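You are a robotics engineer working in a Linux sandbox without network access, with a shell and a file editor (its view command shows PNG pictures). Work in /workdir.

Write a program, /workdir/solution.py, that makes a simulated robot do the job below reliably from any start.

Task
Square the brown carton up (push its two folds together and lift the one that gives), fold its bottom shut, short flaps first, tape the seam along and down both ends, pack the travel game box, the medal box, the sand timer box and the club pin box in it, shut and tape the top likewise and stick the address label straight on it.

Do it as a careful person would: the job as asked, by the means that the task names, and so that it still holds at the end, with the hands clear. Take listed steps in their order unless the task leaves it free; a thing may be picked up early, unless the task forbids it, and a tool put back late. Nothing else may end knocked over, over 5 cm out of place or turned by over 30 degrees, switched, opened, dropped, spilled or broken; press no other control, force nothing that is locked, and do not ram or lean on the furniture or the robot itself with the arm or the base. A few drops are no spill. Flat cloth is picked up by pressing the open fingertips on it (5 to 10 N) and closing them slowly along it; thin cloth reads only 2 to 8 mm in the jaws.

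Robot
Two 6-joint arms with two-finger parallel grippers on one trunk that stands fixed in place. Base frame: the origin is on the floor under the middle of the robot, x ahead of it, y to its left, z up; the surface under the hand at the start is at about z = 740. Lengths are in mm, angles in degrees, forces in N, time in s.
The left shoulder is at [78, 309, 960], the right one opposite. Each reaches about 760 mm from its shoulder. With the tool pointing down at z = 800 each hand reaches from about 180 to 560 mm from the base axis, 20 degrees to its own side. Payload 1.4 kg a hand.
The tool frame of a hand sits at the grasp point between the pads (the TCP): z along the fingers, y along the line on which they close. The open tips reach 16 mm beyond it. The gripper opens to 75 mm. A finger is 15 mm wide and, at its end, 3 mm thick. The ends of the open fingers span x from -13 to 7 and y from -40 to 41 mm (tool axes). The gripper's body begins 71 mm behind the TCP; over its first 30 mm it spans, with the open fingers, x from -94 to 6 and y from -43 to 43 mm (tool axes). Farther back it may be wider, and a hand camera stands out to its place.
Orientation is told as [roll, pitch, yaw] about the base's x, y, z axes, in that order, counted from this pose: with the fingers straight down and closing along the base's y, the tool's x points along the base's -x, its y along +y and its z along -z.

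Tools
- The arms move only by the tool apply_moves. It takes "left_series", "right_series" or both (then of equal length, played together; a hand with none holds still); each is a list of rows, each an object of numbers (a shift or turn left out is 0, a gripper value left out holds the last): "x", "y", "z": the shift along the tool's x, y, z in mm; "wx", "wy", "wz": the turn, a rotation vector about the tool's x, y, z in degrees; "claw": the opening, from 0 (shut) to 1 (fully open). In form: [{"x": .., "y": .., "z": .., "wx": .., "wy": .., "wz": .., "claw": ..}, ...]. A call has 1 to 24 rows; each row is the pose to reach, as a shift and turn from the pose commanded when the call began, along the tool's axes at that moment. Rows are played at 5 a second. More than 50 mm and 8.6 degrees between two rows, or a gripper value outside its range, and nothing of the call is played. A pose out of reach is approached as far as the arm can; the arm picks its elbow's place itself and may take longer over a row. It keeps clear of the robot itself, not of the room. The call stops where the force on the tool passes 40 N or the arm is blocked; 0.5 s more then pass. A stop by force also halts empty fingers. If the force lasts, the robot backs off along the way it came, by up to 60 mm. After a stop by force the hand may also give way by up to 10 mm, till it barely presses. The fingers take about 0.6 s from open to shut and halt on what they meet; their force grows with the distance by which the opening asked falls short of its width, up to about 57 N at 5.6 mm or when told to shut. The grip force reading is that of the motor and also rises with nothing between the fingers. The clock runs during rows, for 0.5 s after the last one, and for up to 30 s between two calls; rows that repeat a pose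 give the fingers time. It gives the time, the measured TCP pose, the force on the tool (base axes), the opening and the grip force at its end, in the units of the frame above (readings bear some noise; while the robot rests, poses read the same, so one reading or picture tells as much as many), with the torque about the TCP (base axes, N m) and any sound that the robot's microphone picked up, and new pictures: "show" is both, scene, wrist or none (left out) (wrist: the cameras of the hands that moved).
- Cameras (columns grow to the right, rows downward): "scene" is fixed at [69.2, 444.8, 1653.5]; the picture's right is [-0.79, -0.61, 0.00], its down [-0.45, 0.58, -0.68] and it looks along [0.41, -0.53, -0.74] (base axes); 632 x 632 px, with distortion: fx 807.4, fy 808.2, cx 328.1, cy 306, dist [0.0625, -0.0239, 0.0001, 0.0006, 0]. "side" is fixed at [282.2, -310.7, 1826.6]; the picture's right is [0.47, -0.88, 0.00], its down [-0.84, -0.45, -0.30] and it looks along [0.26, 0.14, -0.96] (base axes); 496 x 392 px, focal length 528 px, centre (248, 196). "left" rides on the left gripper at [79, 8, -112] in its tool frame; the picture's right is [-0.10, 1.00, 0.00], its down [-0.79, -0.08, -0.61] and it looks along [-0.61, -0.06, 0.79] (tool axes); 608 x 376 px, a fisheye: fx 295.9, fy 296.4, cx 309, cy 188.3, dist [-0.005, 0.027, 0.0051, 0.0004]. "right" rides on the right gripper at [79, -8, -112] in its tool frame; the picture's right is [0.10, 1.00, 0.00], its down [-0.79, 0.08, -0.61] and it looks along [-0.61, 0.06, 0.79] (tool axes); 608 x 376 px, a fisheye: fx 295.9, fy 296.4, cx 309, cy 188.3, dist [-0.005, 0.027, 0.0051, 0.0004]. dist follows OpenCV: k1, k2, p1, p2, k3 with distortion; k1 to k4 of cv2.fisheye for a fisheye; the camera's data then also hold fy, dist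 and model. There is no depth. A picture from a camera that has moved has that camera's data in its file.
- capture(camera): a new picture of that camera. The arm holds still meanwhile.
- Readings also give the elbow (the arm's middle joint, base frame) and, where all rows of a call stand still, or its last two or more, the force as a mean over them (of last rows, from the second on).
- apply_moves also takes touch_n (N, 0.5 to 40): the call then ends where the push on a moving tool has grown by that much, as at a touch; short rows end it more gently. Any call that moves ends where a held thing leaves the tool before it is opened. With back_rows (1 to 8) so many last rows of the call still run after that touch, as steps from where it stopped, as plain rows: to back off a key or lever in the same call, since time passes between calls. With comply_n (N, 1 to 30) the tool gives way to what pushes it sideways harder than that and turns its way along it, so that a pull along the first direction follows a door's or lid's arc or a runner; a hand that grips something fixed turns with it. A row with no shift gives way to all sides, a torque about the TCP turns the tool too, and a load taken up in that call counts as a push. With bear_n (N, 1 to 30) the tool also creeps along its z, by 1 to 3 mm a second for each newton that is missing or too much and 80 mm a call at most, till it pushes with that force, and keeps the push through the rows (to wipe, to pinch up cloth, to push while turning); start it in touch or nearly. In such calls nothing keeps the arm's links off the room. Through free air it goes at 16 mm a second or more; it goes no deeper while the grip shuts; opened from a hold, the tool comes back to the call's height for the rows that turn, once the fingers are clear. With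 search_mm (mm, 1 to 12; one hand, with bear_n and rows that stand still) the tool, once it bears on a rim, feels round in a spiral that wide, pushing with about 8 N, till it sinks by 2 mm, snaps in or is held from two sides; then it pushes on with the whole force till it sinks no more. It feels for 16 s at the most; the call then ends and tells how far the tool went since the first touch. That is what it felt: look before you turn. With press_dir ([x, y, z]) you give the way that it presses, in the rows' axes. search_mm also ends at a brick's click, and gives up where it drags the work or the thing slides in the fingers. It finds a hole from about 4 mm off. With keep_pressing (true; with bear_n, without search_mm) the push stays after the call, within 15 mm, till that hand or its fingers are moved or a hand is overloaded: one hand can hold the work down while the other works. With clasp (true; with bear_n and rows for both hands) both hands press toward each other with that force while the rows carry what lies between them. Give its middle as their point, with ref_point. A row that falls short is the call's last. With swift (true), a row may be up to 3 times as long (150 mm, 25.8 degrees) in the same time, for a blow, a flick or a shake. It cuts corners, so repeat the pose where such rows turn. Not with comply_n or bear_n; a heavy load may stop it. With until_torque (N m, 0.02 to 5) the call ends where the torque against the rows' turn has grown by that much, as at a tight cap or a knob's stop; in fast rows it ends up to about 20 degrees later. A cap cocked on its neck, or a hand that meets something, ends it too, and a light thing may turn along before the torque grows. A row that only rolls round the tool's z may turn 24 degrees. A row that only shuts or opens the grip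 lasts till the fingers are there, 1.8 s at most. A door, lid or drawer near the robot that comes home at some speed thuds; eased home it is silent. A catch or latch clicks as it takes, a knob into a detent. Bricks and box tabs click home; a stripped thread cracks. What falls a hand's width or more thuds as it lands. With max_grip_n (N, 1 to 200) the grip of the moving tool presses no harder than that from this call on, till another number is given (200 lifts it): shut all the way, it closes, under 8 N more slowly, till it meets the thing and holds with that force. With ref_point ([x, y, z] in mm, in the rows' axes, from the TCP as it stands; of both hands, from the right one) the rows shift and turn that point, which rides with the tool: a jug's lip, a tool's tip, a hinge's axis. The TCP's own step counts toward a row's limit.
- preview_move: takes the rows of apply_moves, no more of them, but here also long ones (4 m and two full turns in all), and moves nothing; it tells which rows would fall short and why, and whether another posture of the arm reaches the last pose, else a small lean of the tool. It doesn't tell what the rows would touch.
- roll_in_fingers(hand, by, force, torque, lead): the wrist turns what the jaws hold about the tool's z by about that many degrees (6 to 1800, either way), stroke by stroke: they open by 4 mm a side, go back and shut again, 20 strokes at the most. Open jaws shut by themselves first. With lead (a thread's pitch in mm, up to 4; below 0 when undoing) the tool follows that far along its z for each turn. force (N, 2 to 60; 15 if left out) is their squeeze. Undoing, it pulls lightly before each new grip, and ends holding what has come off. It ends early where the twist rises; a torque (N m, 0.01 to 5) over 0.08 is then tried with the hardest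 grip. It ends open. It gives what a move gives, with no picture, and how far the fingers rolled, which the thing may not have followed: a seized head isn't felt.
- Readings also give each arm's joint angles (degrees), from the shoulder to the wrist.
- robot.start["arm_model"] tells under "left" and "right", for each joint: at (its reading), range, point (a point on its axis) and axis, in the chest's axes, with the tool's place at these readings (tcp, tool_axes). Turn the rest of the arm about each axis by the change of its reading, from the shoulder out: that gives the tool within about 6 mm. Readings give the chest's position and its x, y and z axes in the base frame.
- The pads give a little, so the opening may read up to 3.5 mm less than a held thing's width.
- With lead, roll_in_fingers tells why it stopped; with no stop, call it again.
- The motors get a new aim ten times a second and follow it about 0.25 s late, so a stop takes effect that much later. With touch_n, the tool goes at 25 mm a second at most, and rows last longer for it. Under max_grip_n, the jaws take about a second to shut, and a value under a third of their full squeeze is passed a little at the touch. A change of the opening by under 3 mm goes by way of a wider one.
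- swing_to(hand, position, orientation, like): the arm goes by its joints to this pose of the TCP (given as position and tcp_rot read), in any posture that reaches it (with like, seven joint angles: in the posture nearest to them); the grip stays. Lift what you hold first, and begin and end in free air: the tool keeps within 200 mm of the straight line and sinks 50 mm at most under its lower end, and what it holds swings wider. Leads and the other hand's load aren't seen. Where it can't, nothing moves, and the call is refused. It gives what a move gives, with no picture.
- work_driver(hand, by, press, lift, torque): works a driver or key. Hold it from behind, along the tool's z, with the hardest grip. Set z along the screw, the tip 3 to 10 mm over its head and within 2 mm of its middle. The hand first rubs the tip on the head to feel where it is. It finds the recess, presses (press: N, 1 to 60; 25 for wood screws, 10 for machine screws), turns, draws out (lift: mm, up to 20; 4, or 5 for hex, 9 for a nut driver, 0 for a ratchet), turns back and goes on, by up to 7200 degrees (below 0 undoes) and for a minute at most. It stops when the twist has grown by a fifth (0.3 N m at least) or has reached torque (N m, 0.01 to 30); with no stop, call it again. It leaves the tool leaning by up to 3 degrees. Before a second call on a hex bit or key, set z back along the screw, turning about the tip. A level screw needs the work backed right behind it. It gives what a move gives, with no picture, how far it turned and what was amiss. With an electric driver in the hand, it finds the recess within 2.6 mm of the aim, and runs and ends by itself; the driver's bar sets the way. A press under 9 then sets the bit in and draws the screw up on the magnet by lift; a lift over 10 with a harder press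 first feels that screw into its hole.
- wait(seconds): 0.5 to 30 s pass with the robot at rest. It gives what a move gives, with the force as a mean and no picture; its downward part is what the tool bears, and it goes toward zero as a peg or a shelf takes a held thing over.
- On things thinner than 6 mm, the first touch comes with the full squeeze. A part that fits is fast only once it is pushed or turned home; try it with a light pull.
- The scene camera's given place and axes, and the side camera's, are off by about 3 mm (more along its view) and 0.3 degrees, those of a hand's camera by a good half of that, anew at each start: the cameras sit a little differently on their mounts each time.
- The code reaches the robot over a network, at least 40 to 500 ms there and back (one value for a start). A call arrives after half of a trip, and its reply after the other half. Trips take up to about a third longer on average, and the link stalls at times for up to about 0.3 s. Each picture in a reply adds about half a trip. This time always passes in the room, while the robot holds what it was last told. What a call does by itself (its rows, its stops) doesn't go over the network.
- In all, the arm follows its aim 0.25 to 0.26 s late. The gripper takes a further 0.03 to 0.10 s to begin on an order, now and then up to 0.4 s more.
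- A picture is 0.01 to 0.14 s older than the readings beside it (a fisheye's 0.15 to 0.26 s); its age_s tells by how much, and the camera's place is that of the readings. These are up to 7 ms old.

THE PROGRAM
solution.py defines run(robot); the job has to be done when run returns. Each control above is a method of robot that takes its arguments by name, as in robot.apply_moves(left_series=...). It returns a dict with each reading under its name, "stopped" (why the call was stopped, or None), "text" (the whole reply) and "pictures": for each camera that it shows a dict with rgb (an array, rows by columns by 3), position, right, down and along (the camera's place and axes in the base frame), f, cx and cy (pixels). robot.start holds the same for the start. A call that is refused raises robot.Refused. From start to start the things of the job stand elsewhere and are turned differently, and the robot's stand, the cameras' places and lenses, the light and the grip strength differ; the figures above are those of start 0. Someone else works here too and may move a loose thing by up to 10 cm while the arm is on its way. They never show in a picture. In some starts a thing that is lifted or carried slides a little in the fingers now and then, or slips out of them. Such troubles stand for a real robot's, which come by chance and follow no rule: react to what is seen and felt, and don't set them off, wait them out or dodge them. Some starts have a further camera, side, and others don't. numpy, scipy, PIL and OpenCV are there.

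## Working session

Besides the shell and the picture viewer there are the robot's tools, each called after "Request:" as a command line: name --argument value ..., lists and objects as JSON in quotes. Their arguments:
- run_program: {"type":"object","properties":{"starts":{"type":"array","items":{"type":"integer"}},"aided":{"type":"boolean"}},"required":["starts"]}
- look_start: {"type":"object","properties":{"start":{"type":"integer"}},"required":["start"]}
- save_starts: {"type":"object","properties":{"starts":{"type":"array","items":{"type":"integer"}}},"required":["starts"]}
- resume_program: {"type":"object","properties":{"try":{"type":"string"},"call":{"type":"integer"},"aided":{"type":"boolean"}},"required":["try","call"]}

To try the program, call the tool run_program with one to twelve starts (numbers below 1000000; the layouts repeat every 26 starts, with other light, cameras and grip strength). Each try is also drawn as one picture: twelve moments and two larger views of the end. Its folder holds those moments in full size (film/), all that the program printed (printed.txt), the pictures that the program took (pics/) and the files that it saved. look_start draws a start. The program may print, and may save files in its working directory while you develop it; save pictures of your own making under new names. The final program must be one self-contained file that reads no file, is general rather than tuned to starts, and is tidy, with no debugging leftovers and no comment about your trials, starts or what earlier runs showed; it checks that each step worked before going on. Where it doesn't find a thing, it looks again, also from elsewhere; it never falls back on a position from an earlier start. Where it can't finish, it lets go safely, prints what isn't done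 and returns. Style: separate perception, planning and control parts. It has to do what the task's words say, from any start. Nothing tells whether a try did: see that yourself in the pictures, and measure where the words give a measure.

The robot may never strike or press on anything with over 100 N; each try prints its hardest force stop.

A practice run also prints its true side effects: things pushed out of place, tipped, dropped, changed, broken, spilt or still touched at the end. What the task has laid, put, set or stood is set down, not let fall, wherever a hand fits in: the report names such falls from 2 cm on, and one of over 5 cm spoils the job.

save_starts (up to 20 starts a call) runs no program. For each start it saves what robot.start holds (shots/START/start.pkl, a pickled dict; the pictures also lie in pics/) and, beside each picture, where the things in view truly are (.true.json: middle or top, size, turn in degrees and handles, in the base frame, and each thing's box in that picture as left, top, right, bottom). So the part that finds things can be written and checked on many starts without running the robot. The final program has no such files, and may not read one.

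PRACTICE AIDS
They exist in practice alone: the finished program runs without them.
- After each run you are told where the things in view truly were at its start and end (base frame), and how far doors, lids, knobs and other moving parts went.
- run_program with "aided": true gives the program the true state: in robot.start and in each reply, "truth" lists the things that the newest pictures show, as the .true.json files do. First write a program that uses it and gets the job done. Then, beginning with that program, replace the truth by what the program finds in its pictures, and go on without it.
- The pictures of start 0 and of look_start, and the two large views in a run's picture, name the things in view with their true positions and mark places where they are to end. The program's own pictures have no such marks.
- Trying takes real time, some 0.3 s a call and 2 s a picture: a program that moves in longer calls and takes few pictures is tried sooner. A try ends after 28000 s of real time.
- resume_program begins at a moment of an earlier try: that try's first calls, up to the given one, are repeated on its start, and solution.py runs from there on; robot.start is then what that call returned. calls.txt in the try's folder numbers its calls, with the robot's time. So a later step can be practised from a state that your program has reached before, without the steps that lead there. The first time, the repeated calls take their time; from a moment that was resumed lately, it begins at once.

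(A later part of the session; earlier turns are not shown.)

```bash
cd /workdir; cat p/y_steps.py
```

```text
# =============================================================================
# THE JOB: its steps
# =============================================================================
SETBACKS = Trouble, ValueError, ArithmeticError, LookupError    # the last three come of reckoning with an empty match


class Job(Workplace):
    def __init__(self, robot):
        super().__init__(robot)
        self.place = self.spot = None                        # where the carton is worked on, and where it is turned
        self.seams, self.pushes = 0, 0
        self.labelling = None

    def flap(self, wall):
        return self.carton.angles[wall, UPPER]

    def lay_out(self):
        """Choose where to work, clear that part of the table, and bring the flat carton to where it can be squared."""
        fixed = self.boxes(CARTON, *Item.SIZES)
        if self.place is None:
            place = work_place(self.carton, self.things[LABEL], self.table, fixed)
            self.place, self.spot = place, turning_place(place, self.table, fixed)
        for _ in range(5):
            flat, stop = squaring_place(self.carton, self.spot, self.table, fixed)
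            #D log("place", *[(c.centre[:2], round(c.yaw)) for c in (self.place, self.spot, flat, stop)])
            self.clear(track(self.carton, stop)[:-1] + track(stop, flat) + squaring_zones(flat, self.spot)
                       + turning_zones(self.spot) + [work_zone(self.place), shadow(self.place)])
            if apart(flat, self.carton) < 0.1:
                return
            self.slide(stop)
        raise Trouble("the flat carton does not get to its place")

    def slide(self, goal):
        """Draw the carton to a place with two fingertips on its top."""
        arms, plan = self.arms, Slide(self.carton, goal, self.boxes(CARTON))
        self.approach(CARTON, {hand: plan.aim(hand, self.carton).off(plan.above * Z) for hand in HANDS}, dict.fromkeys(HANDS, 0))
        start, end = self.carton, between(self.carton, goal, 1)
        arms.move({hand: [plan.aim(hand, start).off(3 * Z), plan.aim(hand, start)] for hand in HANDS}, step=12, rest=1)
        self.things[CARTON], self.doubts[CARTON] = end, [start, between(start, end, 0.7)]
        count = int(apart(start, end) / 40) + 1
        for k in range(count + 1):
            here, there = between(start, end, min(k, count - 1) / count), between(start, end, min(k + 1, count) / count)
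            arms.servo({hand: plan.aim(hand, there, here) for hand in HANDS}, 10, firm=False)
        arms.move({hand: [plan.aim(hand, end).off(up * Z) for up in (0, plan.above)] for hand in HANDS}, step=15)
        self.observe(CARTON)

    def drag(self, goal, walls):
        """Draw the standing carton to a place by one of these walls' flaps."""
        arms, plan = self.arms, Dragging(self.carton, goal, walls, self.boxes(CARTON))
        hand = plan.hand
        try:
            self.watch(self.carton.centre, [OTHER[hand]], aside=45, span=380, clear_of=np.vstack(plan.arm) + [0, 0, 0, 35])
        except Trouble:
            self.withdraw(OTHER[hand])
        self.approach(CARTON, {hand: plan.aim(self.carton, plan.ABOVE)}, {hand: plan.OPENING}, cameras=HANDS)
        start, end = self.carton, between(self.carton, goal, 1)
        beyond = between(start, end, 1.08)
        arms.settle({hand: plan.aim(start, plan.ABOVE - 10)}, within=3)
        arms.move({hand: plan.aim(start)}, step=15)
        arms.grip(hand, 0, 25)
        self.things[CARTON], self.doubts[CARTON] = end, [start]
        arms.move({hand: [plan.aim(between(start, beyond, share), 2) for share in (0, 0.25, 0.5, 0.75, 1)]}, step=12, spin=4)
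        arms.servo({hand: plan.aim(beyond)})
        arms.grip(hand, plan.OPENING)
        arms.move({hand: plan.aim(end, plan.ABOVE)}, step=20, rest=1)
        if arms.miss(hand)[2] > 18:
            raise Trouble("the fingers do not come off the flap")
        self.observe(CARTON, {} if self.seams else {"skew": range(74, 107, 8)})

    def draw(self, goal):
        """Draw the squared carton to a place: by a flap if one stands upright, or else by its top."""
        self.clear([work_zone(goal)])
        upright = [wall for wall in WALLS if not self.carton.lying and abs(self.flap(wall)) < 15]
        if upright:
            self.drag(goal, upright)
        else:
            self.slide(goal)

    def bring(self, goal, within=40.0):
        """Have the squared carton at a place."""
        for _ in range(3):
            if apart(self.carton, goal) >= within:
                self.draw(goal)
        if apart(self.carton, goal) >= within:
            raise Trouble("the carton does not get to its place")

    def square(self):
        """Push the folds together, lift the one that gives, and bend the walls past square so that they stay."""
        if self.carton.flat:
            self.lay_out()
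        arms, plan = self.arms, Squaring(self.carton, self.boxes(CARTON))
        skew = self.carton.angles["skew"]
        outward = {hand: -SIDE[hand] * self.carton.T[:3, 0] for hand in HANDS}
        self.approach(CARTON, {hand: plan.aim(hand, self.carton, skew).off(14 * outward[hand] + 40 * Z) for hand in HANDS},
                      dict.fromkeys(HANDS, 0))
        carton = self.carton

        def aims(skew, share=1.0, back=(0.0, 0.0), up=0.0):
            shifts = {"left": back[0] * outward["left"], "right": back[1] * outward["right"] + up * Z}
            planned = {hand: plan.aim(hand, carton, skew, share) for hand in HANDS}
            return {hand: aim._replace(T=shifted(aim.T, shifts[hand])) for hand, aim in planned.items()}

        def through(stages, **options):
            arms.move({hand: [stage[hand] for stage in stages] for hand in HANDS}, **options)

        beside = aims(skew, 0, (10, 16))
        arms.settle({hand: aim.off(8 * Z) for hand, aim in beside.items()}, within=2.5)
        if carton.flat:
            arms.move({hand: touch(apply(aim.T, TIP) * [1, 1, 0] + TABLE * Z, aim.T[:3, :3], -Z, 3) for hand, aim in beside.items()},
                      step=6, rest=2)
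            #D log("   rise", [round(arms.point(hand)[2] - TABLE, 1) for hand in HANDS], plan.style)
            arms.feel(HANDS, TABLE)
        through([{hand: aim.off(3 * Z) for hand, aim in stage.items()} for stage in (beside, aims(skew, 0, (0, 16)))], step=6)
        self.doubts[CARTON] = [carton.skewed(60)]
        first = [skew] + [angle for angle in plan.FORCES[0] if skew + 2 < angle <= plan.OPEN]
        for _ in plan.PUSHES:
            up, share = plan.PUSHES[self.pushes % len(plan.PUSHES)]
            self.pushes += 1
            arms.move(aims(skew, 0, (0, 16), up), step=8)
            arms.settle({"right": aims(skew, 0, (0, 16), up)["right"]}, within=1)
            through([aims(skew, 0, (0, -9), up)], step=6, rest=1)
            through([aims(angle, share, up=up) for angle in first[:2]], step=6, rest=3)
            through([aims(angle, share, up=up) for angle in first[1:] or first], step=8)
            #D log("   square", up, *[(arms.miss(h), arms.push(h)) for h in HANDS])
            if arms.miss("left") @ outward["left"] > 20:
                raise Trouble("the fingers have slid over the folds")
            if arms.miss("right") @ outward["left"] < 10:
                break
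            through([aims(angle, 0.5, up=up) for angle in first[::-1]], step=10)
        else:
            raise Trouble("the carton does not open")
        through([aims(angle) for angle in (*plan.FORCES[0], plan.BACKED) if angle > first[-1]], step=9)
        #D log("   backed", *[(arms.miss(h), arms.push(h)) for h in HANDS])
        arms.move({"left": [arms.aim["left"].off(0 * Z), arms.aim["left"].off(70 * outward["left"] + 60 * Z)]}, step=20)
        arms.move({"right": [aims(angle)["right"] for angle in range(plan.BACKED + 5, plan.OVER + 1, 5)]}, step=14)
        #D log("   over", arms.miss("right"), arms.push("right"))
        arms.wait(40)
        arms.move({"right": [aims(angle, 0.5)["right"] for angle in range(plan.OVER, 90, -5)]}, step=14)
        arms.move({"right": [arms.aim["right"].off(shift) for shift in (12 * outward["right"] + 2 * Z, 30 * outward["right"] + 35 * Z)]}, step=8)
        self.things[CARTON], self.doubts[CARTON] = carton.skewed(88), [carton]
        self.watch(self.carton.centre)
        self.observe(CARTON, {"skew": ANY_SKEW})
        if self.carton.angles["skew"] < 80:
            raise Trouble("the carton does not stay square")

    def roll(self):
        """Clasp the carton, give it a quarter turn and set it down at the turning place; or first draw it there."""
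        try:
            arms, plan = self.arms, Clasping(self.carton, self.spot, self.boxes(CARTON), taped=self.seams > 0)
        except Trouble:
            self.clear(turning_zones(self.spot) + [work_zone(self.place)])
            return self.draw(self.spot) if apart(self.carton, self.spot) > 5 else None
        self.approach(CARTON, {hand: plan.aim(hand, self.carton, back=30) for hand in HANDS}, plan.opening)
        start, path = self.carton, rolling(self.carton, self.spot)
        arms.settle({hand: plan.aim(hand, start, back=8) for hand in HANDS}, within=2.5)
        arms.move({hand: [plan.aim(hand, start, back=-2), plan.aim(hand, start, 1)] for hand in HANDS}, step=5)
        #D log("   clasp", [plan.R[h].T.ravel() for h in HANDS], *[(arms.miss(h), arms.push(h)) for h in HANDS])
        end = between(start.rolled(), self.spot, 1)
        self.things[CARTON], self.doubts[CARTON] = end, [start, between(start, end, 1)]
        for first, last in ((1, 2), (2, 5), (5, 8), (8, 11), (11, 14)):
            arms.servo({hand: [plan.aim(hand, place, 1, lifted=True) for place in path[first:last]] for hand in HANDS}, 15, 0.5, firm=False)
            #D if last in (2, 8, 14): arms.look("scene"); log("   roll", last, *[arms.miss(h) for h in HANDS], path[last - 1].centre, truth_of(CARTON))
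        low = path[-1].changed(T=shifted(path[-1].T, 2 * Z))
        arms.move({hand: [plan.aim(hand, low, 1), plan.aim(hand, low, back=4), plan.aim(hand, low, back=30)] for hand in HANDS}, step=10)
        self.observe(CARTON, {} if self.seams else {"skew": range(58, 125, 8)})

    def turn(self, rolls):
        """Roll the carton on until it has made this many quarter turns."""
        for _ in range(6):
            if self.carton.rolls < rolls:
                self.roll()
        if self.carton.rolls < rolls:
            raise Trouble("the carton does not turn over")

    def true_up(self):
        """Clasp the standing carton and shear it past square, so that it springs back square."""
        arms, plan = self.arms, Folding(self.carton, SHORT, self.boxes(CARTON), floppy=True)
        self.approach(CARTON, plan.clasp(self.carton, back=25), plan.opening, {"skew": ANY_SKEW})
        carton, skew = self.carton, self.carton.angles["skew"]
        over = 90 + 0.8 * (90 - skew - np.clip(90 - skew, -5, 5))
        arms.settle(plan.clasp(carton, back=8), within=2.5)
        for angle, force in ((skew, 0), (skew, 2), ((skew + over) / 2, 2.5), (over, 2.5), (over, 2.5), (90, 2), (90, 0)):
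            arms.servo(plan.clasp(carton.sheared(angle), force), firm=False)
        self.things[CARTON], self.doubts[CARTON] = carton.sheared(90), [carton]
        arms.move(plan.clasp(self.carton, back=25), step=12)
        self.observe(CARTON, {"skew": ANY_SKEW})

    def fold(self, walls):
        """Fold two opposite flaps so far that they stay well inward."""
        if min(map(self.flap, walls)) > 35:
            return
        floppy = walls == SHORT and not self.seams
        self.bring(self.spot if floppy else self.place, 40 if floppy else 25)
        for _ in range(3):
            if floppy and abs(self.carton.angles["skew"] - 90) > 5.5:
                self.true_up()
        arms, plan = self.arms, Folding(self.carton, walls, self.boxes(CARTON), floppy)
        pushers = [hand for hand in (OTHER[plan.fork], plan.fork) if self.flap(plan.wall[hand]) <= 35]
        self.approach(CARTON, plan.aims(pushers[0], self.carton, 0, back=25), plan.opening, flaps(walls))
        for pusher in pushers:
            self.push_flap(plan, pusher, floppy)
        arms.move({hand: arms.aim[hand].off(-15 * self.carton.flap_point(wall, 0, 0)[2] + 25 * Z) for hand, wall in plan.wall.items()}, 15)
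        self.watch(lid_point(self.carton, 0, 0))
        self.observe(CARTON, flaps(walls))
        if min(map(self.flap, walls)) <= 35:
            raise Trouble("a flap does not stay folded")

    def push_flap(self, plan, pusher, floppy):
        arms, carton, wall = self.arms, self.carton, plan.wall[pusher]
        start = self.flap(wall)
        arms.bias.update(dict.fromkeys(HANDS, 0 * Z))
        arms.servo(plan.aims(pusher, carton, min(start, 0), back=18), step=15)
        arms.servo(plan.aims(pusher, carton, start, back=4))
        arms.servo(plan.aims(pusher, carton, start + 3, 0.5))
        angle = start + 8
        for _ in range(18):
            if floppy:
                carton = carton.sheared((carton.angles["skew"] + 90) / 2)
            misses = arms.servo(plan.aims(pusher, carton, angle, min(1, 0.5 + (angle - start) / 30)))
            #D log("   fold", round(angle), *[(misses[h], arms.push(h)) for h in HANDS])
            if angle >= plan.last:
                break
            if misses[pusher] @ carton.flap_point(wall, angle, 0)[2] < 6:
                angle = min(plan.last, angle + (7 if angle < 20 else 11))
        arms.wait(5)
        #D arms.look("scene"); log("      ", truth_of(CARTON))
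        back = [plan.aims(pusher, carton, a) for a in np.arange(angle, 19, -10)] + [plan.aims(pusher, carton, 0, back=18)]
        arms.move({hand: [both[hand] for both in back] for hand in HANDS}, step=15, rest=1)
        self.things[CARTON] = carton.folded([wall], 0.58 * angle)

    def crease(self, wall):
        """Pinch a short flap to its wall, so that it stays level."""
        arms, plan = self.arms, Creasing(self.carton, wall, self.boxes(CARTON))
        hand = plan.hand
        self.approach(CARTON, {hand: plan.aim(self.carton, plan.ABOVE, plan.WIDE, 8)}, {hand: plan.WIDE})
        carton = self.carton
        arms.settle({hand: plan.aim(carton, plan.ABOVE - 10, plan.WIDE, 8)})
        for height, force in ((25, 3), (0, 5), (-20, 5), (-plan.DEPTH, 4)):
            arms.servo({hand: plan.aim(carton, height, plan.WIDE, 8 if height >= 0 else 4, force)}, 10, 0.5)
            #D log("   crease", height, arms.miss(hand), arms.push(hand))
        for opening, force in ((50, 3), (36, 2), (24, 1), (plan.NARROW, 0)):
            arms.move({hand: plan.aim(carton, -plan.DEPTH, opening, 3.5, force)}, rest=1, openings={hand: opening}, max_grip_n=25)
        #D log("   pinch", arms.miss(hand), arms.push(hand), arms.opening(hand)); arms.look("scene"); log("      ", truth_of(CARTON))
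        arms.wait(3)
        arms.move({hand: plan.aim(carton, -plan.DEPTH, 40, 6)}, rest=1, openings={hand: 40}, max_grip_n=200)
        arms.move({hand: plan.aim(carton, plan.ABOVE, 40, 8)}, step=15)
        self.things[CARTON] = carton.folded([wall], 92)

    def fold_short_flaps(self):
        self.fold(SHORT)
        for wall in SHORT:
            if self.flap(wall) < 84:
                self.crease(wall)
        self.watch(lid_point(self.carton, 0, 0))
        self.observe(CARTON, flaps(SHORT))
        if min(map(self.flap, SHORT)) < 80:
            raise Trouble("a short flap does not stay down")

    def right_gun(self):
        """If the gun has fallen on an edge or on its back, lay it down as it should lie."""
        for _ in range(4):
            if self.things[GUN].upright:
                return
            self.carry(GUN, righting(self.things[GUN], self.table, self.boxes(GUN)), spare=FULL_OPENING)
            self.search(GUN)
        raise Trouble("the tape gun does not lie down")

    def ready_gun(self):
        """Have the gun lie so that the right hand can take it for taping."""
        self.right_gun()
        gun = self.things[GUN]
        q = joint_angles("right", shifted(gun.T @ TAPING_GRASP, np.outer((0, 50), Z)))
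        if joint_margin(q).min() < 6 or room_of("right", q, working_shape("right", 50), self.boxes(GUN)).min() < 5:
            self.shift(GUN, turning_gun(gun, self.table, self.boxes(GUN), [work_zone(self.place)]))

    def tape(self):
        """Hold the long flaps down, and run the gun up one end, along the seam and down the other end."""
        arms = self.arms
        self.ready_gun()
        self.bring(self.place)
        plan = Holding(self.carton, self.boxes(CARTON))
        self.watch(lid_point(self.carton, 0, 0), ["right"])
        self.approach(CARTON, {"left": plan.across(self.carton, 70)}, {"left": plan.OPENING}, cameras=HANDS)
        carton = self.carton
        arms.settle({"left": plan.across(carton, 62)})
        for up, force in ((45, 1), (30, 4), (15, 6), (4, 8), (0, plan.FORCE)):
            arms.servo({"left": plan.across(carton, up, force)}, gain=0.5, firm=False)
        #D log("   hold", arms.miss("left"), arms.push("left"))
        self.doubts[CARTON], self.things[CARTON] = [carton], carton.folded(WALLS, 90)
        self.observe(CARTON)
        if min(map(self.flap, LONG)) < 78 or arms.miss("left")[2] < -14:
            raise Trouble("the long flaps do not go down")
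        carton = self.things[CARTON] = self.carton.folded(WALLS, 90)
        self.pick(GUN, "right", TAPING_GRASP, Gun.HANDLE_WIDTH)
        self.check_grasp("right")
        whole = self.lay_tape(plan, carton)
        self.watch(lid_point(carton, 0, 0), ["left"], aside=45, span=380)
        self.observe(CARTON, cameras=("scene", "left"))
        if not whole or not shows_tape(self.carton, arms.look("scene", "left")):
            raise Trouble("the tape does not hold the lid from end to end")
        self.seams += 1

    def lay_tape(self, plan, carton):
        """Lay one strip, and tell whether it ran uncut from well down one end to well down the other."""
        arms, wall = self.arms, 4.9

        def roller(*place):
            return roller_aim(carton, self.held["right"].grasp, *place)

        def stroke(*places, **options):
            arms.servo({"right": [roller(*place) for place in places]}, 6, 0.6, firm=False, spin=4, **options)
            #D log("   tape", places[-1], arms.miss("right"), arms.push("right"), arms.miss("left"))

        beside = [(20, 12, 0), (60, 12, 0), (100, 12, 0), (103, 17, 30), (110, 17, 52), (132, 12, 52), (126, -60, 52), (130, -60, 35)]
        gun_arm = whole_arm("right", joint_angles("right", np.array([roller(*place).T for place in beside])), arms.shape("right"))
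        plan.plan_aside(carton, self.boxes(CARTON), np.vstack(gun_arm))
        arms.travel("right", roller(-170, -55, 0), self.boxes())
        self.check_grasp("right")
        arms.settle({"right": roller(-145, -55, 0)})
        arms.sounds = ""                                     # tape rips as it comes off the roll, and snaps as it is cut
        stroke((-130, -55, 0), (-126, -55, 0, (wall, 0)), rest=2)
        stroke((-126, -30, 0, (wall, 1)))
        cuts = arms.sounds.count("snap")
        stroke((-126, -8, 0, (4, 1)), (-126, 5, 0, (0, 1)), (-124, 24, 0, (0, 1)), rest=1)
        if "rip" not in arms.sounds:
            raise Trouble("the tape does not take on the carton's end")
        self.check_grasp("right")
        stroke((-106, 24, 0), (-102, 16, 0), rest=1)
        stroke((-102, 12.5, 0, (0, -2.5)), rest=1)
        stroke((-102, 12.5, 0, (0, -6.5)), rest=1)
        up = 12.5                                            # the roller's height over the lid, as it is felt
        for along in (-90, -60, -20, 20):
            up = np.clip(up - 0.6 * arms.miss("right")[2], 2, 18)
            stroke((along, up, 0, (1, -6)))
        held = arms.aim["left"]
        arms.move({"left": [held.off(0 * Z), held.off(14 * Z)]}, step=10)
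        arms.travel("left", plan.aside(carton, 25), self.boxes(), 0)
        stroke((60, up, 0, (1, -6)))
        arms.servo({"left": plan.aside(carton, 10)})
        arms.move({"left": [plan.aside(carton), plan.aside(carton, 0, plan.FORCE)]}, step=8, rest=1)
        stroke((80, up, 0, (1, -6)))
        stroke((100, up, 0, (1, -6)))
        stroke((100, 12.5, 0), (101, 18, 0))
        self.check_grasp("right")
        stroke((104, 18, 52))
        self.check_grasp("right")
        stroke((112, 17, 52), (132, 12, 52), (132, -15, 52), rest=1)
        stroke((126, -15, 52), (126, -15, 52, (-wall, 0)))
        stroke((126, -30, 52, (-wall, -1)))
        whole, lean = arms.sounds.count("snap") == cuts, 50
        stroke((126, -45, 52, (-wall, -1)))
        stroke((126, -62, 52, (-wall, -1)))
        while arms.sounds.rfind("snap") < arms.sounds.rfind("rip"):
            lean -= 5
            if lean < 10:
                raise Trouble("the tape does not cut")
            stroke((126 + max(0, 37 - lean) * 0.35, -62, lean, (-wall, 0)))
        arms.move({"right": [roller(140, -62, lean), roller(170, -55, lean), roller(170, 50, lean)]}, step=12)
        held = arms.aim["left"]
        arms.move({"left": [held.off(0 * Z), held.off(20 * Z)]}, step=12)
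        return whole

    def put_gun_down(self):
        if "right" in self.held:
            self.withdraw("left")
            self.put_back("right")
        self.right_gun()

    def pack(self, name):
        """Put an item in its slot, by way of other places on the table if no hand can do it at once."""
        self.bring(self.place)
        for _ in range(4):
            item = self.things[name]
            try:
                transfer, final = packing(item, self.carton, self.packed, self.table, self.boxes(name, CARTON))
            except Trouble:
                if not self.carton.holds(item) or name in self.lost:
                    raise
                break
            #D log("   packing", transfer.hand, final, round(transfer.cost), transfer.path[-1][:3, 3])
            if not final:
                self.shift(name, transfer)
                continue
            self.carry(name, transfer, spare=8, into=CARTON)
            self.things[name] = self.things[name].settled()
            with contextlib.suppress(Trouble):               # the walls may hide it
                self.observe(name, cameras=("scene", "side", transfer.hand))
            if self.carton.holds(self.things[name]):
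                break
        else:
            raise Trouble(f"the {name} does not get into its slot")
        self.packed[name] = self.things.pop(name)

    def return_gun(self):
        home = self.homes[GUN]
        for _ in range(4):
            self.right_gun()
            gun = self.things[GUN]
            if distance(gun.T, home.T) < 36 and angle_between(gun.T, home.T) < 23:
                return
            self.shift(GUN, homing(gun, home, self.boxes(GUN)))
        raise Trouble("the tape gun does not get back to its place")

    def take_label(self):
        """Take the label from the feeder by its free end."""
        self.bring(self.place)
        arms, plan = self.arms, Labelling(self.things[LABEL], self.carton, self.boxes(LABEL, CARTON))
        self.watch(self.things[LABEL].centre, ["right"])
        self.approach(LABEL, {"left": plan.take(self.things[LABEL].T, 45)}, {"left": plan.OPENING}, cameras=HANDS)
        label = self.things[LABEL]
        error, sight = self.seen_by("left", LABEL)[:3, 3] - label.centre, unit(label.centre - apply(arms.tool("left"), EYE))
        rise = (error - sight * (error @ sight))[2]          # seen from the side, its distance is unsure
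        arms.settle({"left": plan.take(label.T, 28).off(rise * Z)})
        arms.move({"left": plan.take(label.T).off(rise * Z)}, step=8, rest=2)
        arms.grip("left", 0)
        arms.move({"left": [plan.take(shifted(label.T, up * Z), back) for up, back in ((20, 4), (45, 24), (75, 35))]}, step=6)
        grasp = inv(label.T) @ plan.take(label.T).T
        in_hand, views = label.changed(T=arms.tool("left") @ inv(plan.straight_grasp)), arms.look("scene", "right")
        #D log("   label in hand", shows_label(in_hand, views), shows_label(label, views), truth_of(LABEL))
        if shows_label(label, views) > max(0.5, shows_label(in_hand, views)):
            self.lost.add(LABEL)
            raise Trouble("the label is still on the feeder")
        self.labelling, self.held["left"] = plan, Held(LABEL, grasp, 0.0)
        arms.load["left"] = Load(placed(inv(grasp), body(label) + [0, 0, -8, 0]))

    def lay_label(self):
        """Lay the label's far end on the lid, press it there, and let go of the free end."""
        arms, plan = self.arms, self.labelling
        self.approach(CARTON, {"right": plan.press(self.carton, 30, 0, 55), "left": plan.lay(self.carton, 70)}, dict.fromkeys(HANDS, 0))
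        carton = self.carton
        arms.settle({"left": plan.lay(carton, 48, -6), "right": plan.press(carton, 30, 0, 55)})
        arms.move({"left": [plan.lay(carton, 33, -6), plan.lay(carton, 8)]}, step=6, rest=1)
        self.dab(plan, carton, 30, 0, lift=False)
        arms.grip("left", 9)
        arms.load["left"] = Load()
        del self.held["left"]

    def press_label(self):
        """Dab the label down all over, and see that it lies straight on the lid."""
        arms, plan, carton = self.arms, self.labelling, self.carton
        if arms.aim["right"].force.any():
            arms.move({"left": plan.lay(carton, 10, 35)}, step=5)
            arms.move({"left": plan.lay(carton, 60, 80)}, step=15)
            arms.move({"right": [plan.press(carton, 30, 0), plan.press(carton, 30, 0, 12)]}, step=8)
        else:
            self.place_hands({"right": plan.press(carton, 30, 0, 30)}, {"right": 0})
        for along, across in ((12, 0), (-12, 0), (-36, 0), (-36, 18), (-36, -18), (38, -18), (38, 18)):
            self.dab(plan, carton, along, across)
        self.watch(lid_point(carton, 0, 0), ["right"])
        self.observe(CARTON, cameras=("scene", "right"))
        label = locate([Label(shifted(plan.goal(self.carton), 0.5 * Z))], arms.look("scene", "right"))
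        #D log("   label", label and (label.centre, label.yaw), truth_of(LABEL), plan.goal(carton)[:3, 3], carton.yaw)
        if label is None or abs(wrap(label.yaw - self.carton.yaw, 180)) > 10:
            raise Trouble("the label does not lie straight on the lid")

    def dab(self, plan, carton, along, across, lift=True):
        way = [(12, 0), (0, 0), (0, 5), (0, 5), (0, 5), (0, 0), (12, 0)]
        self.arms.move({"right": [plan.press(carton, along, across, *stage) for stage in way[:None if lift else 5]]}, step=10)

    def finish(self):
        for hand in HANDS:
            self.withdraw(hand)

    def recover(self):
        """After a trouble: back off, put down what is held, and look at things anew."""
        for hand in list(self.held):
            with contextlib.suppress(Trouble):
                self.check_held(hand)
        self.back_off()
        for hand in [hand for hand, held in self.held.items() if held.name != LABEL]:
            with contextlib.suppress(Trouble):
                self.put_back(hand)
        if self.things:
            open_on_top = not self.carton.lying and self.seams <= self.carton.rolls // 2
            self.search(CARTON, {**({} if self.seams else {"skew": ANY_SKEW}), **(flaps(WALLS) if open_on_top else {})})
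            for name in self.lost & set(self.things):
                self.search(name)

    def attempt(self, step):
        """Do a step, starting afresh from what is seen each time that it fails."""
        for _ in range(8):
            try:
                return step()
            except SETBACKS:
                #D log("TROUBLE", " > ".join(f"{f.name}:{f.lineno}" for f in traceback.extract_tb(sys.exc_info()[2])[1:]), sys.exc_info()[1]); Spy.troubles += 1; assert Spy.troubles <= RETRY
                with contextlib.suppress(*SETBACKS):
                    self.recover()
        return step()

    def let_go(self):
        """Put down what is held and take the hands clear, as far as that can be done."""
        with contextlib.suppress(*SETBACKS):
            self.back_off()
        for hand, action in itertools.product(HANDS, (self.put_back, self.withdraw)):
            with contextlib.suppress(*SETBACKS):
                if hand in self.held or action == self.withdraw:
                    action(hand)

    def steps(self):
        def shut(end):
            return [(f"fold the short flaps of the {end}", self.fold_short_flaps),
                    (f"fold the long flaps of the {end}", lambda: self.fold(LONG)), (f"tape the {end}", self.tape),
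                    ("put the tape gun down", self.put_gun_down)]

        return [("find the things", self.survey), ("square the carton up", self.square),
                ("stand it bottom up", lambda: self.turn(1)), *shut("bottom"), ("turn it over", lambda: self.turn(3)),
                *[(f"pack the {name}", lambda name=name: self.pack(name)) for name in Item.SIZES], *shut("top"),
                ("put the tape gun back", self.return_gun), ("take the label", self.take_label),
                ("lay the label on the lid", self.lay_label), ("press the label on", self.press_label),
                ("take the hands clear", self.finish)]


def run(robot):
    job = Job(robot)
    steps = job.steps()
    for done, (name, step) in enumerate(steps):
        try:
            job.attempt(step)
        except SETBACKS as trouble:
            job.let_go()
            print(f"Could not {name}: {trouble}. Not done: {'; '.join(left for left, _ in steps[done:])}.")
            return
    print("The carton is packed, taped and labelled.")
```

```bash
cd /workdir; cat p/x_job.py
```

```text
# =============================================================================
# THE JOB: looking, picking and placing
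# =============================================================================
# Joint angles from which the hands' cameras see the table from many sides. The first of each is its rest.
SURVEY = {
    "left": np.array([[8, -31, 126, 65, 80, -25], [-24, -39, 147, 69, 35, 62], [34, 51, 57, 43, 50, 74],
                      [42, -2, 134, 10, 113, -39], [45, -36, 145, 41, 103, 64]], float),
    "right": np.array([[7, -28, 125, 59, 88, 19], [-4, -22, 131, 42, 55, -25], [-1, -26, 130, 54, 57, 47],
                       [-1, 33, 79, 55, 108, -1], [80, -16, 141, 54, 142, -83]], float)}
UNSEEN = [TRUNK, Box(pose([0, 0, TABLE]), vec(2000, 2000, 100)), Box(pose([1150, 0, TABLE]), vec(500, 2000, 300))]
ANY_SKEW, ANY_FLAP = range(10, 131, 8), range(-20, 102, 3)
Held = namedtuple("Held", "name grasp width")


def flaps(walls, values=ANY_FLAP):
    return {(wall, UPPER): values for wall in walls}


class Workplace:
    """Keeps track of the things on the table and in the hands."""

    def __init__(self, robot):
        self.calibration = Calibration()
        self.arms = Arms(robot, self.calibration)
        self.table = Table(0.0, None, UNSEEN)
        self.things, self.packed, self.held = {}, {}, {}
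        self.doubts = {}                                        # for a thing: other states that it may be in
        self.lost = set()                                       # things that are to be searched for
        self.homes = {}                                         # things as they lay when they were first taken

    @property
    def carton(self):
        return self.things[CARTON]

    def screens(self, *without):
        """The boxes of what stands on the table."""
        without += tuple(held.name for held in self.held.values() if held.name != LABEL)
        return [box for name, thing in self.things.items() if name not in without for box in thing.obstacles()]

    def boxes(self, *without):
        return [TRUNK, TABLE_TOP] + self.table.walls + self.screens(*without)

    def look_around(self, offset):
        """Views of the table from many sides, with the arms' joints off their usual angles by this much."""
        def visit(hand, q):
            self.arms.travel(hand, Aim(Posture(hand, q).tool), UNSEEN, opening=0)

        for hand in HANDS:
            visit(hand, SURVEY[hand][0] + offset)
        views = self.arms.look("scene", "side", *HANDS)
        for hand in HANDS:
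            for q in SURVEY[hand][1:]:
                visit(hand, q + offset)
                views += self.arms.look(hand)
            visit(hand, SURVEY[hand][0])
        return views

    def survey(self):
        """Learn the arms' and cameras' errors, and find everything."""
        for offset in (0, 8, -8):
            views = self.look_around(offset * vec(1, 0, 0, 0, 1, 3))
            things = {CARTON: calibrate(views)}
            for names in ((GUN, LABEL), Item.SIZES) if things[CARTON] else ():
                screens = [box for thing in things.values() if thing for box in thing.obstacles()] * (GUN in things)
                things.update({name: find(name, views, screens) for name in names})
            #D for name, thing in things.items(): log(name, thing and (thing.centre, round(thing.yaw, 1)))
            if all(things.values()):
                break
        else:
            raise Trouble("not to be seen: " + ", ".join(name for name, thing in things.items() if not thing))
        self.things = dict(zip(things, learn_from(list(things.values()), [thing.spread() for thing in things.values()], views)))
        self.table = find_table(views, self.screens())
        #D log("edge", self.table.edge, "walls", [int(w.T[0, 3] - 155) for w in self.table.walls], self.calibration.of("left")[:12], self.calibration.of("right")[:12])

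    def watch(self, target, hands=HANDS, aside=30.0, span=330.0, clear_of=NOTHING):
        """Take those of the hands that are empty to where their cameras see a place, clear of some balls."""
        for hand in (hand for hand in hands if hand not in self.held):
            way = mix(level(heading(target - ARM_BASE[hand]) - SIDE[hand] * aside), -Z, 50)
            balls = np.vstack([self.arms.balls(OTHER[hand]), clear_of])
            aim = viewpoint(hand, target, way, span, self.arms.joints(hand), self.boxes(), balls)
            self.place_hands({hand: aim}, {hand: FULL_OPENING})

    def withdraw(self, hand):
        """Take a hand back to its own side."""
        self.arms.travel(hand, Aim(Posture(hand, PARKED).tool), self.boxes())

    def observe(self, name, loose=None, cameras=("scene", *HANDS)):
        """Find a thing anew, and tell how far it is from where it was expected."""
        known, views, screens = self.things[name], self.arms.look(*cameras), self.screens(name)
        found = locate([known, *self.doubts.get(name, [])], views, screens, loose)
        #D log("   truth", truth_of(name))
        if found is None:
            self.lost.add(name)
            raise Trouble(f"the {name} is not where it was")
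        self.lost.discard(name)
        if not any(self.arms.aim[hand].force.any() for hand in HANDS):
            found, = learn_from([found], [found.spread(loose or ())], views, screens)
            #D log(f"   learnt {found.centre} {found.yaw:.1f} {support(found, views, screens)[0]:.2f}", [round(found.angles[k]) for k in loose or ()])
        self.things[name], self.doubts[name] = found, []
        return distance(found.T, known.T) + 2 * abs(wrap(found.yaw - known.yaw))

    def search(self, name, loose=None):
        """Look for a thing from several sides: for the carton near where it was, for others all over the table."""
        floors = [TABLE, TABLE + 2 * BOARD, *[item.centre[2] + item.rise for item in self.packed.values()]]
        cameras, views = ("scene", "side", *HANDS), []
        for aside, span in ((30, 360), (-5, 420), (60, 420)):
            for hand in HANDS:
                with contextlib.suppress(Trouble):
                    self.watch(self.things[name].centre, [hand], aside, span)
            with contextlib.suppress(Trouble):
                if name == CARTON:
                    return self.observe(name, loose, cameras)
                views += self.arms.look(*cameras)
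                found = find(name, views, self.screens(name), floors)
                #D log("   search", found and (found.centre, found.yaw, found.rest[2, :3], getattr(found, "size", "")), truth_of(name))
                if found:
                    self.things[name] = found
                    return self.lost.discard(name)
        raise Trouble(f"the {name} is not to be seen")

    def back_off(self):
        """Stop pressing, and draw each hand back the way that leaves it the most room."""
        arms = self.arms
        arms.let_up()
        for hand in HANDS:
            if hand not in self.held and 2 < arms.opening(hand) < 40:
                with contextlib.suppress(Stopped):
                    arms.grip(hand, 44)
            T = arms.tool(hand)
            ways = unit(np.array([mix(-T[:3, 2], Z, share) for share in vec(0, 30, 60, 90)]))
            goals = shifted(T, 35 * ways)
            q = joint_angles(hand, goals)
            goals, q = goals[joint_margin(q) > 1], q[joint_margin(q) > 1]
            if len(q):
                room = room_of(hand, q, arms.shape(hand), self.boxes(), arms.balls(OTHER[hand]))
                with contextlib.suppress(Stopped):
                    arms.move({hand: Aim(goals[room.argmax()])}, step=12, rest=1)

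    def place_hands(self, aims, openings):
        """Take hands to their aims, each when the other is out of its way."""
        def blocked(hand):
            arm = whole_arm(hand, joint_angles(hand, aims[hand].T), self.arms.shape(hand, openings[hand]))
            crossed = SIDE[hand] * (self.arms.tool(OTHER[hand]) - aims[hand].T)[1, 3] > 60
            return crossed or room_to_balls(arm, self.arms.balls(OTHER[hand])) < (15 if len(aims) > 1 else 50)

        def make_way(hand):
            if not self.arms.aim[OTHER[hand]].force.any():
                self.withdraw(OTHER[hand])

        order = sorted(aims, key=blocked)
        if blocked(order[0]):
            make_way(order[0])
        try:
            for hand in order:
                self.arms.travel(hand, aims[hand], self.boxes(), openings[hand])
        except NoWay:
            make_way(hand)
            for hand in sorted(aims, key=lambda other: other != hand):
                self.arms.travel(hand, aims[hand], self.boxes(), openings[hand])

    def approach(self, name, aims, openings, loose=None, cameras=None):
        """Take hands to their aims near a thing, and make sure that it is still there."""
        self.place_hands(aims, openings)
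        if self.observe(name, loose, ("scene", *(cameras or aims))) > 25:
            raise Trouble(f"the {name} has moved")

    def seen_by(self, hand, name):
        """The pose of a thing as a hand close to it has it. The gun's height does not show from there."""
        thing = self.things[name]
        return thing.T if name == GUN else locate_close(thing, self.arms.look(hand), self.screens(name)).T

    def pick(self, name, hand, grasp, width, seize=None):
        arms, seize = self.arms, grasp if seize is None else seize
        turned_by = angle_between(grasp, seize)
        opening = min(FULL_OPENING, width + 26 + turned_by / 2)
        self.approach(name, {hand: Aim(shifted(self.things[name].T @ seize, 50 * Z))}, {hand: opening})
        self.homes.setdefault(name, self.things[name])
        aim = Aim(self.seen_by(hand, name) @ seize)
        arms.settle({hand: aim.off(36 * Z)})
        if arms.servo({hand: aim}, step=12, rest=1)[hand][2] < -3.5:
            #D log("   pick first miss", arms.miss(hand))
            arms.move({hand: aim}, rest=1)
        #D log("   pick miss", arms.miss(hand))
        if arms.miss(hand)[2] < -7:
            raise Trouble(f"the fingers do not get round the {name}")
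        arms.grip(hand, 0, 200 if name == GUN else 30)
        #D log("   width", arms.opening(hand), width)
        if not -6 < arms.opening(hand) - width < 4 + turned_by / 2:
            arms.grip(hand, opening)
            raise Trouble(f"the {name} is not between the fingers")
        self.hold(hand, Held(name, grasp, width))
        arms.move({hand: aim.off(50 * Z)}, step=15)

    def hold(self, hand, held):
        thing, into_tool = self.things[held.name], inv(held.grasp)
        self.held[hand] = held
        self.arms.load[hand] = Load(placed(into_tool, body(thing)), thing.WEIGHT, apply(into_tool, thing.MASS_CENTRE))

    def check_held(self, hand):
        if self.arms.opening(hand) < self.held[hand].width - 8:
            name, grasp, _ = self.held.pop(hand)
            thing, way = self.things[name], (self.arms.tool(hand) @ inv(grasp))[:3, 3] - self.things[name].centre
            self.things[name], self.arms.load[hand] = thing.changed(T=shifted(thing.T, way * [1, 1, 0])), Load()
            self.lost.add(name)
            raise Trouble(f"the {name} has slipped out")

    def check_grasp(self, hand):
        """See how the held thing sits in the fingers now."""
        self.check_held(hand)
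        arms, held = self.arms, self.held[hand]
        thing = self.things[held.name].changed(T=arms.tool(hand) @ inv(held.grasp))
        thing = locate_held(thing, arms.tool(hand), arms.look(hand, bare=True))
        #D log("   truth", truth_of(held.name), "seen", thing and (thing.centre, inv(held.grasp) @ inv(thing.T) @ arms.tool(hand) @ vec(0, 0, 0, 1), rotation_vector(inv(held.grasp) @ inv(thing.T) @ arms.tool(hand))))
        self.hold(hand, held._replace(grasp=inv(thing.T) @ arms.tool(hand)))

    def put(self, hand, path, spare=20.0, into=None):
        """Take the held thing down a path of poses, let it go, and go back the same way. The path may lead into a thing."""
        arms, name = self.arms, self.held[hand].name
        above = {hand: Aim(path[0] @ self.held[hand].grasp)}
        if into:
            path = inv(self.things[into].T) @ path
            self.approach(into, above, {hand: None}, cameras=HANDS)
            path = self.things[into].T @ path
        else:
            self.place_hands(above, {hand: None})
        self.check_grasp(hand)
        aims = [Aim(T @ self.held[hand].grasp) for T in path]
        arms.settle({hand: aims[0]})
        for aim in aims[1:-1]:
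            if arms.servo({hand: aim}, step=15)[hand][2] < -14:
                raise Trouble(f"something is in the {name}'s way")
        for _ in range(3):                                      # on down, until it rests on something
            arms.move({hand: aims[-1].pressing(-(2.5 + arms.load[hand].weight) * Z)}, step=10, rest=1)
            #D log("   put miss", arms.miss(hand))
            if arms.miss(hand)[2] < 3:
                break
            aims[-1] = aims[-1].off(-min(8, arms.miss(hand)[2]) * Z)
        self.check_held(hand)
        self.things[name] = self.things[name].changed(T=path[-1])
        arms.load[hand] = Load()
        arms.move({hand: aims[-1]})
        arms.grip(hand, min(FULL_OPENING, self.held.pop(hand).width + spare))
        arms.move({hand: aims[-2::-1]}, step=15)

    def carry(self, name, transfer, **options):
        self.pick(name, transfer.hand, transfer.grasp, transfer.width, transfer.seize)
        self.put(transfer.hand, transfer.path, **options)

    def shift(self, name, transfer):
        self.carry(name, transfer)
        try:
            self.observe(name, cameras=("scene", transfer.hand))
        except Trouble:
            self.search(name)

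    def put_back(self, hand):
        """Put the held thing down where it was taken."""
        T = self.things[self.held[hand].name].T
        self.put(hand, np.array([shifted(T, 45 * Z), T]))

    def clear(self, zones):
        """Take the items out of some zones."""
        for name in [*Item.SIZES] * 3:
            item = self.things.get(name)
            if item and room_to_boxes(placed(item.T, body(item)), zones) < 0:
                self.shift(name, parking(item, self.table, self.boxes(name), zones))
```

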